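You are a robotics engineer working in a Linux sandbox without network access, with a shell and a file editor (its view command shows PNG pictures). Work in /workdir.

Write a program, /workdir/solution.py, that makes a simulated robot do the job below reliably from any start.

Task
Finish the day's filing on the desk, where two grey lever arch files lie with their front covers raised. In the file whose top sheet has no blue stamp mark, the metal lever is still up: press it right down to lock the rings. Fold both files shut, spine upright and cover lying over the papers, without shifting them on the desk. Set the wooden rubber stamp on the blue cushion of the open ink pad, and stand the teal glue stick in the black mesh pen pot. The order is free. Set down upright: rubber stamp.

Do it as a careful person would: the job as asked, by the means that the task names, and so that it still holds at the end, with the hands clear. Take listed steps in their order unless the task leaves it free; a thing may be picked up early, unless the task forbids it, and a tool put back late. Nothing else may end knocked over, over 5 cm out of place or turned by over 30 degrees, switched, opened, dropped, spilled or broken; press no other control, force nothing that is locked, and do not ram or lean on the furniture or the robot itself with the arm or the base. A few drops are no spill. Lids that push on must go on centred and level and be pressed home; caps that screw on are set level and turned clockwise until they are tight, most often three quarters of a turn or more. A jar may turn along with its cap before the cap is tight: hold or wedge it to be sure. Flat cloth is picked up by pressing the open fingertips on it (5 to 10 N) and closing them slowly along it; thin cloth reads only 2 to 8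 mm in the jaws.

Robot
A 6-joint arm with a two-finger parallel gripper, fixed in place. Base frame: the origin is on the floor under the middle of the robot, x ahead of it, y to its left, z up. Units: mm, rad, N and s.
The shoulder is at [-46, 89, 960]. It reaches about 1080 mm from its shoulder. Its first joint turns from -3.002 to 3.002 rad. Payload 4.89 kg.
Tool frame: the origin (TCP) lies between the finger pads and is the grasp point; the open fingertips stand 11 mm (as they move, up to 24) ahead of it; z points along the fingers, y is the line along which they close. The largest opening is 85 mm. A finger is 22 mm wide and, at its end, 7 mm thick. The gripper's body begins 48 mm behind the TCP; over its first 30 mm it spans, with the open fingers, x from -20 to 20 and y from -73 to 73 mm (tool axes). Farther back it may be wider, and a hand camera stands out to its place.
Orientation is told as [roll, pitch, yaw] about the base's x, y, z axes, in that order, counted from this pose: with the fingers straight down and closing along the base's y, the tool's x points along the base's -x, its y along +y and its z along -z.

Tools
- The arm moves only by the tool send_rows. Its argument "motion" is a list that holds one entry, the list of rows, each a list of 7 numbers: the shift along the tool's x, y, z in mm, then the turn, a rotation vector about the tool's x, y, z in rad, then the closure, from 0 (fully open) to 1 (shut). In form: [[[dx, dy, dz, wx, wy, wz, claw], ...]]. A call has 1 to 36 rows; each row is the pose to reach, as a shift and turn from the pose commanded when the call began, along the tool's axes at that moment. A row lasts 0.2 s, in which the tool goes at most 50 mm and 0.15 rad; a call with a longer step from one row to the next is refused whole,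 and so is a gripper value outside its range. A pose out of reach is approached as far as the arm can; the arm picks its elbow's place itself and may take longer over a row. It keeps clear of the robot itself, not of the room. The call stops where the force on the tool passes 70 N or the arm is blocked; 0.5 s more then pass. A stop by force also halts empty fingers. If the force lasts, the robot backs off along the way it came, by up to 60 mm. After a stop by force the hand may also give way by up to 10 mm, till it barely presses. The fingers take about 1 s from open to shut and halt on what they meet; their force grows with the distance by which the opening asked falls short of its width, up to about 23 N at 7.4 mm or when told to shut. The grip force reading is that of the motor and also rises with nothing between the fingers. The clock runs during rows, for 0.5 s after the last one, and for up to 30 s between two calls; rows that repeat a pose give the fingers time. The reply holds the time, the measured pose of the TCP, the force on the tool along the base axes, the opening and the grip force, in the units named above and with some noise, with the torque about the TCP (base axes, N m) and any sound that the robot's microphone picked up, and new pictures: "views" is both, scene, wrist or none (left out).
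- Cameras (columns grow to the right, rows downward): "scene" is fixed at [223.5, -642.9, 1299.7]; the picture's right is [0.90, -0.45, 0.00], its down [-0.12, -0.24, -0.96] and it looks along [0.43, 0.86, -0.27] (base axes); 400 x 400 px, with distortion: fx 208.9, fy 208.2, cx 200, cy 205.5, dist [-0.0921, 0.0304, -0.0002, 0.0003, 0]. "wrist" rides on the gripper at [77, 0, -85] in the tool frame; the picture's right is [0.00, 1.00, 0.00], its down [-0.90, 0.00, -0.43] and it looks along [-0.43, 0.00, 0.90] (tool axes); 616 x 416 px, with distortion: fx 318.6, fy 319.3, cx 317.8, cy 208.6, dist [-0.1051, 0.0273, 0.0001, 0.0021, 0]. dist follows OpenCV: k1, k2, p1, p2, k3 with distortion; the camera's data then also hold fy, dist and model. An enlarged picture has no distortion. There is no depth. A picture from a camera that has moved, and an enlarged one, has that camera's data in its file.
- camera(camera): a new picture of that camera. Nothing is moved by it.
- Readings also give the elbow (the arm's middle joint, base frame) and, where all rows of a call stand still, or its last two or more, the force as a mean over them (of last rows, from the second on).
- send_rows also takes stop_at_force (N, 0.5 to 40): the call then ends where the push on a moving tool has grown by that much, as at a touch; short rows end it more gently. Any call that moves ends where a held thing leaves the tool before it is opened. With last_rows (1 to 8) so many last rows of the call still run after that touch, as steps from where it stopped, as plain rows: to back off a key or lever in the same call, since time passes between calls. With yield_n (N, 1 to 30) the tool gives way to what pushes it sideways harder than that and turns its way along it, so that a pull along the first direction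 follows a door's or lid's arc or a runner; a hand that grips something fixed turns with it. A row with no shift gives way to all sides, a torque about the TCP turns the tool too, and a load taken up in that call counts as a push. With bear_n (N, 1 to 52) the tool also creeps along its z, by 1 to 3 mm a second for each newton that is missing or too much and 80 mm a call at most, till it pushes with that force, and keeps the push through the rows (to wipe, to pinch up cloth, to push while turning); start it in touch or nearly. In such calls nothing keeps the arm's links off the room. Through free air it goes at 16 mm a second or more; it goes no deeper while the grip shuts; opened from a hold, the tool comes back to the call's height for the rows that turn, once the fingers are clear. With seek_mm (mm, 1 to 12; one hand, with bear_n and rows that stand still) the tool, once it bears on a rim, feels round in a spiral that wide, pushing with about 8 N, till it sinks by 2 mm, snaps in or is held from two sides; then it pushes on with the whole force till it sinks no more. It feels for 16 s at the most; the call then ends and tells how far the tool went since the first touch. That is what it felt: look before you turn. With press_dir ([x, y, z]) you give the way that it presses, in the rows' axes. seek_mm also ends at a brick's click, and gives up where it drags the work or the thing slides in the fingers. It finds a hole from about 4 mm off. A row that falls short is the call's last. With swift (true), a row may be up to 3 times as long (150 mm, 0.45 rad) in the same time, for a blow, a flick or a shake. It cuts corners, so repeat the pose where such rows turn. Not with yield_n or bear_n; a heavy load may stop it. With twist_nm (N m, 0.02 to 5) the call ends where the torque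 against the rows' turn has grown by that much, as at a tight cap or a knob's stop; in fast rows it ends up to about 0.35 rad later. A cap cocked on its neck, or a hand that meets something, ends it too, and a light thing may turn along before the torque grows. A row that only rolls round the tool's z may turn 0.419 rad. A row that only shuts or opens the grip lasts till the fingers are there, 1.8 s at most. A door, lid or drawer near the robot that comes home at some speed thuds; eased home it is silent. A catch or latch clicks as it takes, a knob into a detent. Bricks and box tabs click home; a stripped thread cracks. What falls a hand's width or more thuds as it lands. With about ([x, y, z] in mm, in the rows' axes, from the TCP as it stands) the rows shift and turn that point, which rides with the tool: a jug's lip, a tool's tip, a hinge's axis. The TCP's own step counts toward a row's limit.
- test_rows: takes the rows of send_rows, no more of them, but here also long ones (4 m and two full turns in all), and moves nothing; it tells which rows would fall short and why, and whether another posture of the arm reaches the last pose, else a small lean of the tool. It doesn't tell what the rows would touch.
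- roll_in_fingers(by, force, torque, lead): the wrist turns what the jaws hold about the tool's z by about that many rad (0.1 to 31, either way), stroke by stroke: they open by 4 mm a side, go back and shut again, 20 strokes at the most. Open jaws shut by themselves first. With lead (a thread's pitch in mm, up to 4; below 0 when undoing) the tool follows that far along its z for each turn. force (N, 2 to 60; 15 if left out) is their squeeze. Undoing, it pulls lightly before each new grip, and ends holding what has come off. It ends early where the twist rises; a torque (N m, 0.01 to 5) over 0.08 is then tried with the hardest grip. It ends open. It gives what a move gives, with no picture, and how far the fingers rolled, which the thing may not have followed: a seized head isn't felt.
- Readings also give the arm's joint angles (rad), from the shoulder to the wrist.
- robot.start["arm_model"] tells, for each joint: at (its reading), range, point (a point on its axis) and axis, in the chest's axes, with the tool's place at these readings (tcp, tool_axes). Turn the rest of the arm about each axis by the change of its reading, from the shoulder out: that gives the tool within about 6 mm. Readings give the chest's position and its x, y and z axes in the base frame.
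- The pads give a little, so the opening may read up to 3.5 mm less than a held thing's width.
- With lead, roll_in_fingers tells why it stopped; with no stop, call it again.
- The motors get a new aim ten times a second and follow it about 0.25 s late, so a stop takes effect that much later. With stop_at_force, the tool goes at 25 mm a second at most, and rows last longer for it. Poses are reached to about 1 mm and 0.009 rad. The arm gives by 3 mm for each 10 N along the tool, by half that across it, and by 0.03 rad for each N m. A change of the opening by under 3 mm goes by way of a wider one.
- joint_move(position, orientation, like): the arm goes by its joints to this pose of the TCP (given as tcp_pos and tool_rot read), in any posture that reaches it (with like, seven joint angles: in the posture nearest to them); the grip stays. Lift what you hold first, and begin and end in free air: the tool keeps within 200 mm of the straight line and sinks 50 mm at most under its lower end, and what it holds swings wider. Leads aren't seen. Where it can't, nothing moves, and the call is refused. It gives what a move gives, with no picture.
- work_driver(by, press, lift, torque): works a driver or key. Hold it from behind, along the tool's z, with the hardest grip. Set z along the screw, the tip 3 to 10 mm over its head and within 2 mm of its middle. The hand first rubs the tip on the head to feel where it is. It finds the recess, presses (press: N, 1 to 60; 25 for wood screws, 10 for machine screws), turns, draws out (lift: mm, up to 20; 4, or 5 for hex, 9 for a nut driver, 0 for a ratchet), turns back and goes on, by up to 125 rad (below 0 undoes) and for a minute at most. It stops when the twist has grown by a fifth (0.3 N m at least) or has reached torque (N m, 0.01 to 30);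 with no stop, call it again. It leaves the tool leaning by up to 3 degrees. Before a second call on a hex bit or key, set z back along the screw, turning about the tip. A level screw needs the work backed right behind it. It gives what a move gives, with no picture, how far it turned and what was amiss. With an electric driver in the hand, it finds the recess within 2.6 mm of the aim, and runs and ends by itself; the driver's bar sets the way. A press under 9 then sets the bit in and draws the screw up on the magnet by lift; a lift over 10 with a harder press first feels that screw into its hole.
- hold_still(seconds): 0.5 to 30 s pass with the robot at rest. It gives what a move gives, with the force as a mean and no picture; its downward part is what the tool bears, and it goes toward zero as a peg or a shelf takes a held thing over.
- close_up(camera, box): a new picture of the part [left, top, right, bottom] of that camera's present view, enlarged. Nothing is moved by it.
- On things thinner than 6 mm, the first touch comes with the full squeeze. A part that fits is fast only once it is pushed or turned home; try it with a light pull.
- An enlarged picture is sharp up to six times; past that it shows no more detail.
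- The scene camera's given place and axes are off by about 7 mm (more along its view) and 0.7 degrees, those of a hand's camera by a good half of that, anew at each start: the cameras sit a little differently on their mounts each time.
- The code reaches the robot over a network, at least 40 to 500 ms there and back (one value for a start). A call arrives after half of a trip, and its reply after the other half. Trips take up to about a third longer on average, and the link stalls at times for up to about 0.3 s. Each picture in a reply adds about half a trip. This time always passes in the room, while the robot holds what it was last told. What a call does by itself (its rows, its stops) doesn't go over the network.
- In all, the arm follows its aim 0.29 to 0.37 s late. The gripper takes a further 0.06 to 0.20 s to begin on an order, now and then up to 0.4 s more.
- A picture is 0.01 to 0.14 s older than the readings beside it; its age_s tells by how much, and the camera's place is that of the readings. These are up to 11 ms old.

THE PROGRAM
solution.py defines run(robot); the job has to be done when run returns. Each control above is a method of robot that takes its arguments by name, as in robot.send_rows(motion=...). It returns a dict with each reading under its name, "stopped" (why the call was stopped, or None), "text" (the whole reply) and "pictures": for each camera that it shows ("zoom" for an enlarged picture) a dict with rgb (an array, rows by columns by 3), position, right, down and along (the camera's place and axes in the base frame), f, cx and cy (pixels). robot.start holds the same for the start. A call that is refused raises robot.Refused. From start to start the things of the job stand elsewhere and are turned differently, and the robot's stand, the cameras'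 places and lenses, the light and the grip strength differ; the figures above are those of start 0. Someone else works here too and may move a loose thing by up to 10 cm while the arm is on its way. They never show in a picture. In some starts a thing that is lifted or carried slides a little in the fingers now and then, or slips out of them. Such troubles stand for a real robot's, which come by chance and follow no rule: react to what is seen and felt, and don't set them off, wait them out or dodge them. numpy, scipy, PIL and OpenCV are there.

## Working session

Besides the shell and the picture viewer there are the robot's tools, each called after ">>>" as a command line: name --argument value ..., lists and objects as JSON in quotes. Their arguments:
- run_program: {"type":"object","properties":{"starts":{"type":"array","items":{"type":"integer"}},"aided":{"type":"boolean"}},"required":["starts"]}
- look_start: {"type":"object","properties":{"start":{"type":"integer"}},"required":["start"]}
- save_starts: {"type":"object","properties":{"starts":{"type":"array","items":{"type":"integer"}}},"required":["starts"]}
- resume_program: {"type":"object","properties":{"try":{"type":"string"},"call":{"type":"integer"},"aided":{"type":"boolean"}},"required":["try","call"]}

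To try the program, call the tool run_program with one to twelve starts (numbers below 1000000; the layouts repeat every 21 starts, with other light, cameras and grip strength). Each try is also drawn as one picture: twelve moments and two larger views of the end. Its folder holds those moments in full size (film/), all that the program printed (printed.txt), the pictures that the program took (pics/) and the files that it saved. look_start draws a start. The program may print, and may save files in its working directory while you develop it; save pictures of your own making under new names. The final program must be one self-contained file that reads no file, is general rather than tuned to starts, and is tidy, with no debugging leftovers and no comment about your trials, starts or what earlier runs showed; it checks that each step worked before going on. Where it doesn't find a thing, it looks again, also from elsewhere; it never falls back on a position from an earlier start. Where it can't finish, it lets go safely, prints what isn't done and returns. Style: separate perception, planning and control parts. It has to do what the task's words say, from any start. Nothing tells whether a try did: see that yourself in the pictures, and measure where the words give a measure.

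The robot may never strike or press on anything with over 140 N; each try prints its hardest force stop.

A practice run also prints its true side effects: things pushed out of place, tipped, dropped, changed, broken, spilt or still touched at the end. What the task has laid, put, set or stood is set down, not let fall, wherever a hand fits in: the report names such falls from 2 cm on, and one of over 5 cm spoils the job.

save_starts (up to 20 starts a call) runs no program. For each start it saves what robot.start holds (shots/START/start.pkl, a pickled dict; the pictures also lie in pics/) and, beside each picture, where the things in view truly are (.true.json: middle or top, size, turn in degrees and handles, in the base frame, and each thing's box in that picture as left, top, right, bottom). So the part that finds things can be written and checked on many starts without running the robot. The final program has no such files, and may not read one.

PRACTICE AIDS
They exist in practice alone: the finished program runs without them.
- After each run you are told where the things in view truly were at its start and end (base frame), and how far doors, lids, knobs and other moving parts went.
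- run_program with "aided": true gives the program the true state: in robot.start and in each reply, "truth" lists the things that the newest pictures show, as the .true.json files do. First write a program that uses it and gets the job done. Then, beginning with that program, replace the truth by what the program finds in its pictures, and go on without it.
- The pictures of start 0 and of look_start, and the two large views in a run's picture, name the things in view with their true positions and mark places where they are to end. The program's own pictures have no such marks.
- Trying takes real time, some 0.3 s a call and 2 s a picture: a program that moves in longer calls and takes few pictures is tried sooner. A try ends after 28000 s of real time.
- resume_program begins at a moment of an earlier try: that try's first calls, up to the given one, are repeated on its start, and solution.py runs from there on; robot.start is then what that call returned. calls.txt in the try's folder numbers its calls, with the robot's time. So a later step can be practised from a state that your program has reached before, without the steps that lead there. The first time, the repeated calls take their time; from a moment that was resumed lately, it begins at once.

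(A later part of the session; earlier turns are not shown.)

View /tmp/g.png

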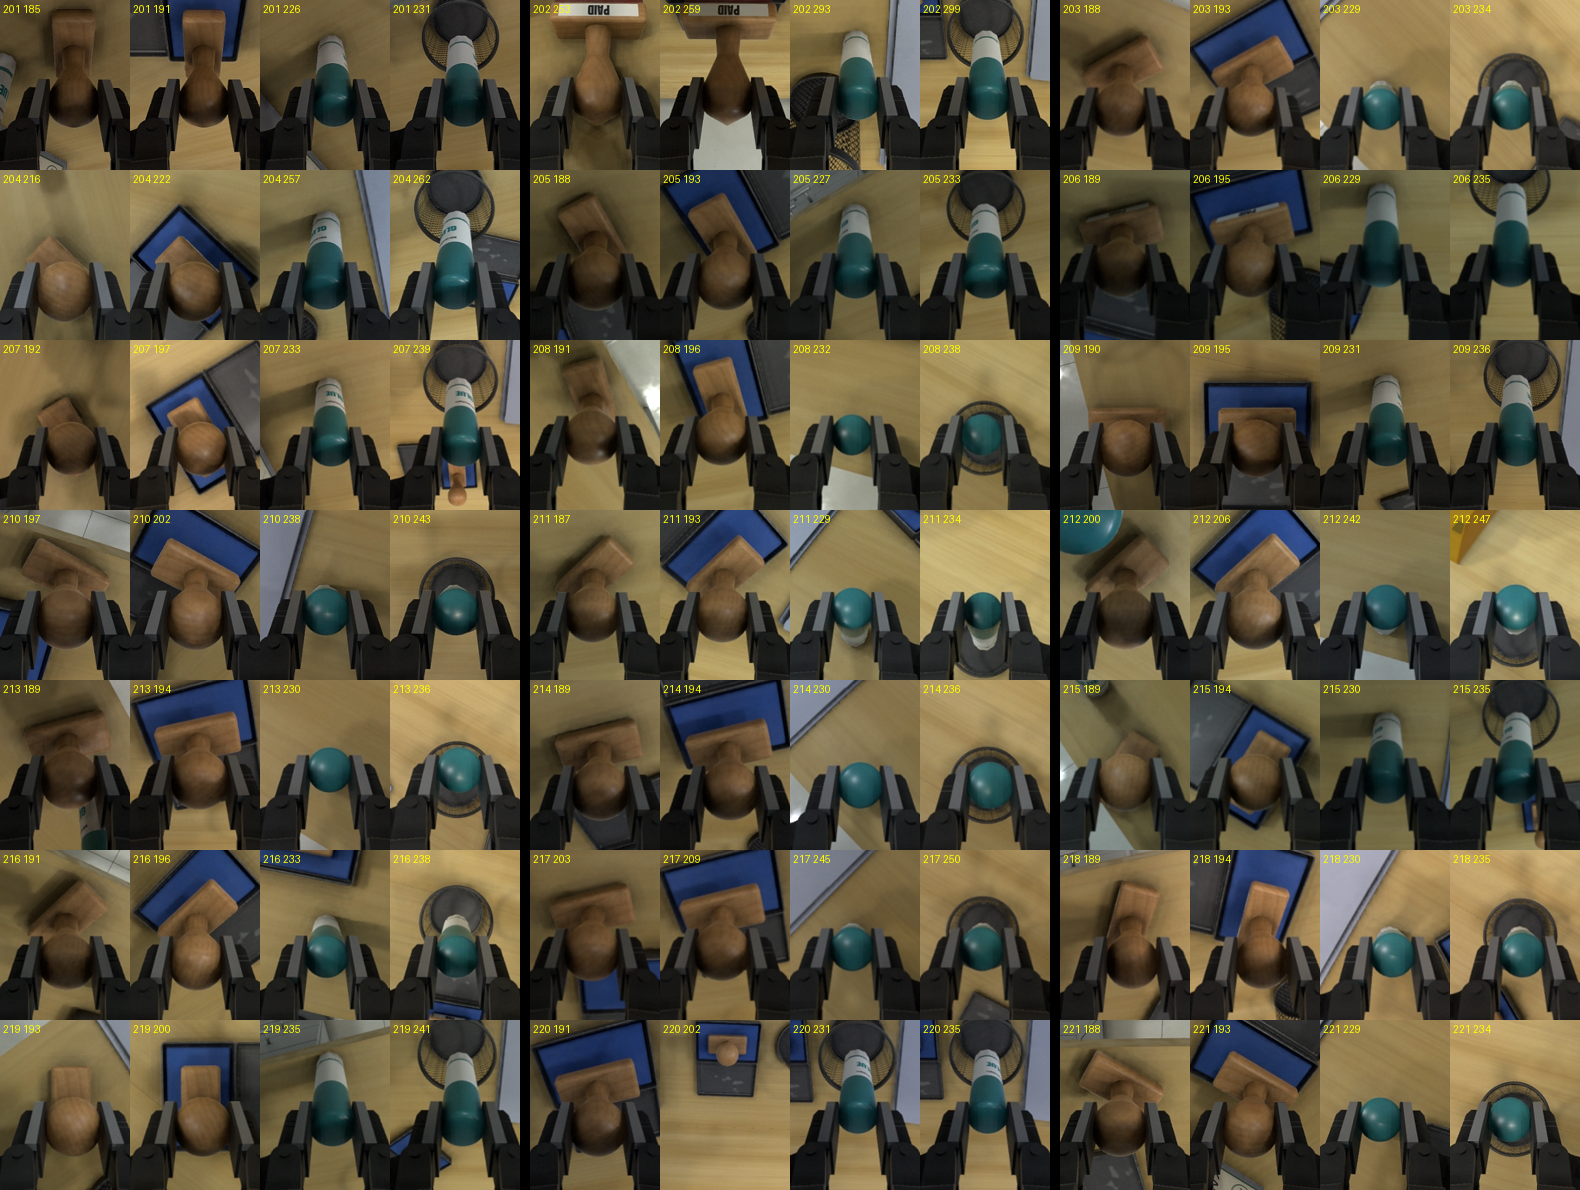

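View /tmp/h.png

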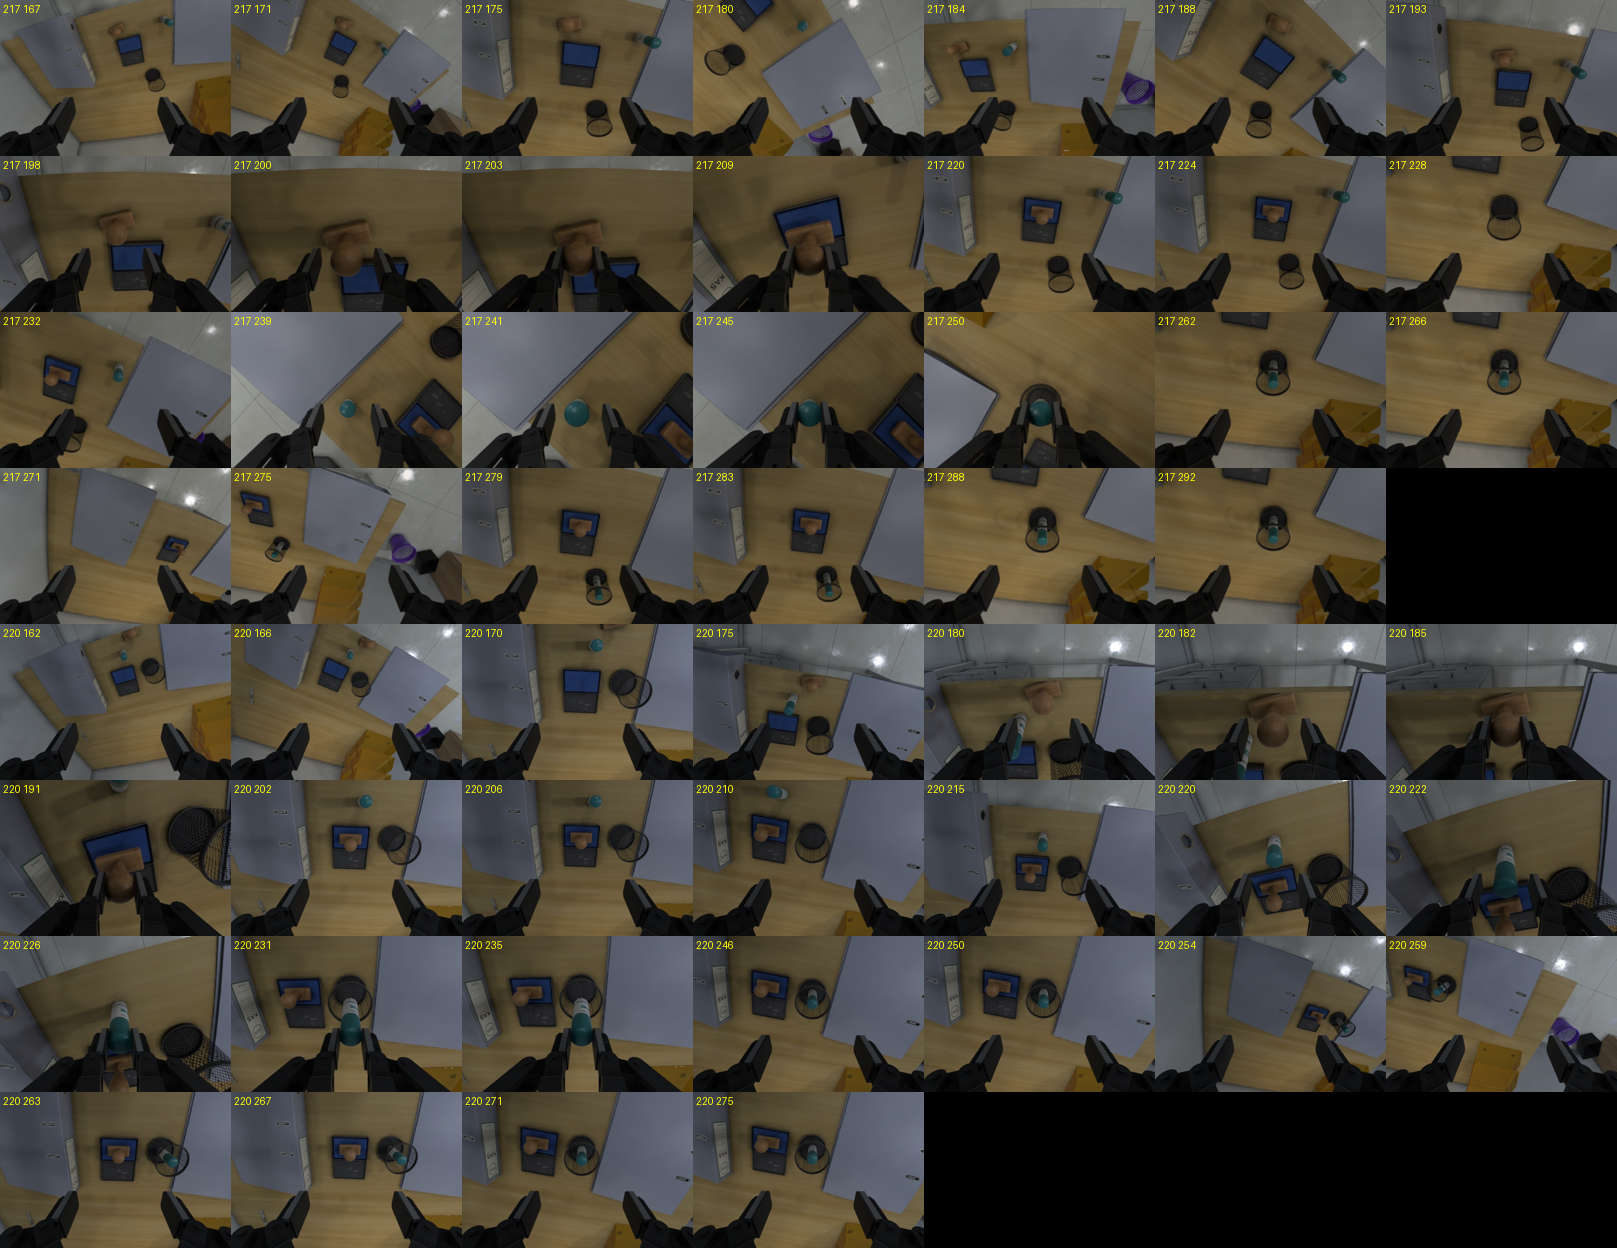

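>>> run_program --starts '[232,253,274,295]'

```text
start 232: the program ran to its end; ended at 476 s after 244 calls; force stops 0; side effects: none; picture: runs/038_start232/film.png
truly, at the start (base frame, mm): voucher file spine middle [502.0, -592.0, 751.0], turned to 0.0 degrees (shut 90.0, open 0.0); bill file spine middle [1011.0, -83.0, 751.0], turned to 0.0 degrees (shut 90.0, open 0.0); rubber stamp middle [543.0, -433.0, 789.0], turned 78.0 degrees; ink pad top [794.0, -453.0, 764.0], turned 110.0 degrees; glue stick middle [653.0, -317.0, 798.0], turned 161.0 degrees; pen pot middle [904.0, -621.0, 799.0], turned -87.0 degrees; voucher file cover middle [493.0, -596.0, 887.0], turned to 108.0 degrees (shut 101.0, open 0.0)
truly, at the end (base frame, mm): voucher file spine middle [476.0, -620.0, 787.0], turned to 91.8 degrees (shut 90.0, open 0.0); rubber stamp middle [795.0, -451.0, 803.0], turned 111.0 degrees; ink pad top [794.0, -453.0, 764.0], turned 110.0 degrees; glue stick middle [903.0, -618.0, 802.0], turned 161.0 degrees; pen pot middle [903.0, -619.0, 799.0], turned -88.0 degrees; ink pad middle [760.0, -465.0, 758.0], turned 110.0 degrees
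truly, parts that move: voucher file spine turns from 90 (shut) to 0 (open) degrees: 0 at the start, 0 to 92.4 on the way, 91.8 at the end; bill file spine turns from 90 (shut) to 0 (open) degrees: 0 at the start, 0 to 91.1 on the way, 90.9 at the end; voucher file cover turns from 101 (shut) to 0 (open) degrees: 108 at the start, 101 to 108 on the way, 101.7 at the end; voucher file lever turns from 0 (shut) to 68 (open) degrees: 68 at the start, -0 to 68 on the way, -0 at the end; bill file cover turns from 101 (shut) to 0 (open) degrees: 108 at the start, 101.7 to 108 on the way, 101.9 at the end; bill file arches turns from 0 (shut) to 25 (open) degrees: -0 at the start, -0 to -0 on the way, -0 at the end; bill file lever turns from 0 (shut) to 68 (open) degrees: -0 at the start, -0 to -0 on the way, -0 at the end; voucher file arches turns from 0 (shut) to 25 (open) degrees: 24 at the start, -0 to 24 on the way, -0 at the end

start 253: the program ran to its end; ended at 414 s after 244 calls; force stops 0; side effects: none; picture: runs/038_start253/film.png
truly, at the start (base frame, mm): voucher file lever middle [446.0, -643.0, 814.0], turned to 68.0 degrees (shut 0.0, open 68.0); voucher file spine middle [502.0, -592.0, 751.0], turned to 0.0 degrees (shut 90.0, open 0.0); bill file spine middle [1011.0, -83.0, 751.0], turned to 0.0 degrees (shut 90.0, open 0.0); rubber stamp middle [543.0, -433.0, 789.0], turned 78.0 degrees; ink pad top [793.0, -453.0, 764.0], turned 110.0 degrees; glue stick middle [653.0, -317.0, 798.0], turned 161.0 degrees; pen pot middle [904.0, -621.0, 799.0], turned -87.0 degrees
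truly, at the end (base frame, mm): voucher file spine middle [476.0, -620.0, 787.0], turned to 91.4 degrees (shut 90.0, open 0.0); rubber stamp middle [793.0, -453.0, 803.0], turned 111.0 degrees; ink pad top [793.0, -453.0, 764.0], turned 110.0 degrees; glue stick middle [901.0, -624.0, 802.0], turned 164.0 degrees; pen pot middle [903.0, -622.0, 799.0], turned -86.0 degrees; ink pad middle [760.0, -465.0, 758.0], turned 110.0 degrees
truly, parts that move: voucher file lever turns from 0 (shut) to 68 (open) degrees: 68 at the start, -0 to 68 on the way, -0 at the end; voucher file spine turns from 90 (shut) to 0 (open) degrees: 0 at the start, 0 to 91.6 on the way, 91.4 at the end; bill file spine turns from 90 (shut) to 0 (open) degrees: 0 at the start, 0 to 92.7 on the way, 92.6 at the end; bill file cover turns from 101 (shut) to 0 (open) degrees: 108 at the start, 100.1 to 108 on the way, 100.2 at the end; bill file arches turns from 0 (shut) to 25 (open) degrees: -0 at the start, -0 to -0 on the way, -0 at the end; bill file lever turns from 0 (shut) to 68 (open) degrees: -0 at the start, -0 to -0 on the way, -0 at the end; voucher file cover turns from 101 (shut) to 0 (open) degrees: 108 at the start, 101.8 to 108 on the way, 102.1 at the end; voucher file arches turns from 0 (shut) to 25 (open) degrees: 24 at the start, -0 to 24 on the way, -0 at the end

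start 274: the program ran to its end; ended at 403 s after 241 calls; force stops 0; side effects: none; picture: runs/038_start274/film.png
truly, at the start (base frame, mm): voucher file lever middle [446.0, -643.0, 814.0], turned to 68.0 degrees (shut 0.0, open 68.0); voucher file spine middle [502.0, -592.0, 751.0], turned to 0.0 degrees (shut 90.0, open 0.0); bill file spine middle [1011.0, -83.0, 751.0], turned to 0.0 degrees (shut 90.0, open 0.0); rubber stamp middle [543.0, -433.0, 789.0], turned 78.0 degrees; ink pad top [793.0, -453.0, 764.0], turned 110.0 degrees; glue stick middle [653.0, -317.0, 798.0], turned 161.0 degrees; pen pot middle [904.0, -621.0, 799.0], turned -87.0 degrees; voucher file cover middle [493.0, -596.0, 887.0], turned to 108.0 degrees (shut 101.0, open 0.0)
truly, at the end (base frame, mm): voucher file spine middle [476.0, -620.0, 787.0], turned to 91.7 degrees (shut 90.0, open 0.0); rubber stamp middle [794.0, -454.0, 803.0], turned 112.0 degrees; ink pad top [793.0, -453.0, 764.0], turned 110.0 degrees; glue stick middle [902.0, -623.0, 802.0], turned 162.0 degrees; pen pot middle [903.0, -622.0, 799.0], turned -87.0 degrees; ink pad middle [760.0, -465.0, 758.0], turned 110.0 degrees
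truly, parts that move: voucher file lever turns from 0 (shut) to 68 (open) degrees: 68 at the start, -0 to 68 on the way, -0 at the end; voucher file spine turns from 90 (shut) to 0 (open) degrees: 0 at the start, 0 to 91.7 on the way, 91.7 at the end; bill file spine turns from 90 (shut) to 0 (open) degrees: 0 at the start, 0 to 92 on the way, 92 at the end; voucher file cover turns from 101 (shut) to 0 (open) degrees: 108 at the start, 101.8 to 108 on the way, 101.8 at the end; bill file cover turns from 101 (shut) to 0 (open) degrees: 108 at the start, 100.8 to 108 on the way, 100.8 at the end; bill file arches turns from 0 (shut) to 25 (open) degrees: -0 at the start, -0 to -0 on the way, -0 at the end; bill file lever turns from 0 (shut) to 68 (open) degrees: -0 at the start, -0 to -0 on the way, -0 at the end; voucher file arches turns from 0 (shut) to 25 (open) degrees: 24 at the start, -0 to 24 on the way, -0 at the end

start 295: the program ran to its end; ended at 379 s after 241 calls; force stops 0; side effects: none; picture: runs/038_start295/film.png
truly, at the start (base frame, mm): voucher file lever middle [446.0, -643.0, 814.0], turned to 68.0 degrees (shut 0.0, open 68.0); voucher file spine middle [502.0, -592.0, 751.0], turned to 0.0 degrees (shut 90.0, open 0.0); bill file spine middle [1011.0, -83.0, 751.0], turned to 0.0 degrees (shut 90.0, open 0.0); rubber stamp middle [543.0, -433.0, 789.0], turned 78.0 degrees; ink pad top [794.0, -453.0, 764.0], turned 110.0 degrees; glue stick middle [653.0, -317.0, 798.0], turned 161.0 degrees; pen pot middle [904.0, -621.0, 799.0], turned -87.0 degrees; voucher file cover middle [493.0, -596.0, 887.0], turned to 108.0 degrees (shut 101.0, open 0.0); voucher file arches middle [467.0, -622.0, 789.0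], turned to 24.0 degrees (shut 0.0, open 25.0); voucher file middle [375.0, -714.0, 776.0], turned -135.0 degrees; cash voucher middle [376.0, -712.0, 753.0], its own corners [[338.0, -540.0, 753.0], [190.0, -689.0, 753.0], [400.0, -898.0, 753.0], [548.0, -749.0, 753.0]], 100% lying open; cash voucher middle [378.0, -713.0, 753.0], its own corners [[344.0, -541.0, 753.0], [193.0, -687.0, 753.0], [399.0, -900.0, 753.0], [550.0, -754.0, 753.0]], 100% lying open; cash voucher middle [379.0, -717.0, 754.0], its own corners [[344.0, -545.0, 753.0], [194.0, -692.0, 753.0], [401.0, -905.0, 753.0], [551.0, -758.0, 753.0]], 100% lying open
truly, at the end (base frame, mm): voucher file spine middle [477.0, -619.0, 787.0], turned to 91.0 degrees (shut 90.0, open 0.0); rubber stamp middle [794.0, -452.0, 803.0], turned 111.0 degrees; ink pad top [794.0, -453.0, 764.0], turned 110.0 degrees; glue stick middle [902.0, -619.0, 802.0], turned 161.0 degrees; pen pot middle [903.0, -620.0, 799.0], turned -88.0 degrees; ink pad middle [760.0, -465.0, 758.0], turned 110.0 degrees
truly, parts that move: voucher file lever turns from 0 (shut) to 68 (open) degrees: 68 at the start, -0 to 68 on the way, -0 at the end; voucher file spine turns from 90 (shut) to 0 (open) degrees: 0 at the start, 0 to 91 on the way, 91 at the end; bill file spine turns from 90 (shut) to 0 (open) degrees: 0 at the start, 0 to 91.8 on the way, 91.8 at the end; voucher file cover turns from 101 (shut) to 0 (open) degrees: 108 at the start, 102 to 108 on the way, 102.5 at the end; voucher file arches turns from 0 (shut) to 25 (open) degrees: 24 at the start, -0 to 24 on the way, -0 at the end; bill file cover turns from 101 (shut) to 0 (open) degrees: 108 at the start, 101 to 108 on the way, 101 at the end; bill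 file arches turns from 0 (shut) to 25 (open) degrees: -0 at the start, -0 to -0 on the way, -0 at the end; bill file lever turns from 0 (shut) to 68 (open) degrees: -0 at the start, -0 to -0 on the way, -0 at the end
```

```bash
cd /workdir; for d in runs/038_start*; do echo $d calls $(wc -l < $d/calls.txt) cams $(grep -c camera $d/calls.txt) printed $(wc -c < $d/printed.txt); done; python3 - <<'E'
from PIL import Image, ImageDraw
import glob
ds=sorted(glob.glob('runs/038_start*'))
W,H=130,170
im=Image.new('RGB',(W*8+10,H*2))
for i,d in enumerate(ds):
    fs=sorted(glob.glob(d+'/pics/*wrist.png'))
    for j,k in enumerate((-18,-17,-10,-9)):
        t=Image.open(fs[k]).convert('RGB').crop((215,120,415,381)).resize((W,H)).point(lambda v:min(255,int(v*1.4)))
        ImageDraw.Draw(t).text((3,3),d[-3:]+' '+fs[k].split('/')[-1][:3],fill=(255,255,0)); im.paste(t,((W*4+10)*(i%2)+W*j,H*(i//2)))
im.save('/tmp/g.png')
E
```

```text
runs/038_start232 calls 244 cams 39 printed 0
runs/038_start253 calls 244 cams 39 printed 0
runs/038_start274 calls 241 cams 39 printed 0
runs/038_start295 calls 241 cams 39 printed 0
```

View /tmp/g.png

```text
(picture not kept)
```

```bash
cd /workdir; md5sum solution.py runs/036_start201/solution.py runs/037_start221/solution.py runs/038_start295/solution.py; cat runs/03[678]_start*/printed.txt | wc -c
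```

```text
ef7168ad2a52f43d5acd22ead9ad3059  solution.py
ef7168ad2a52f43d5acd22ead9ad3059  runs/036_start201/solution.py
ef7168ad2a52f43d5acd22ead9ad3059  runs/037_start221/solution.py
ef7168ad2a52f43d5acd22ead9ad3059  runs/038_start295/solution.py
0
```

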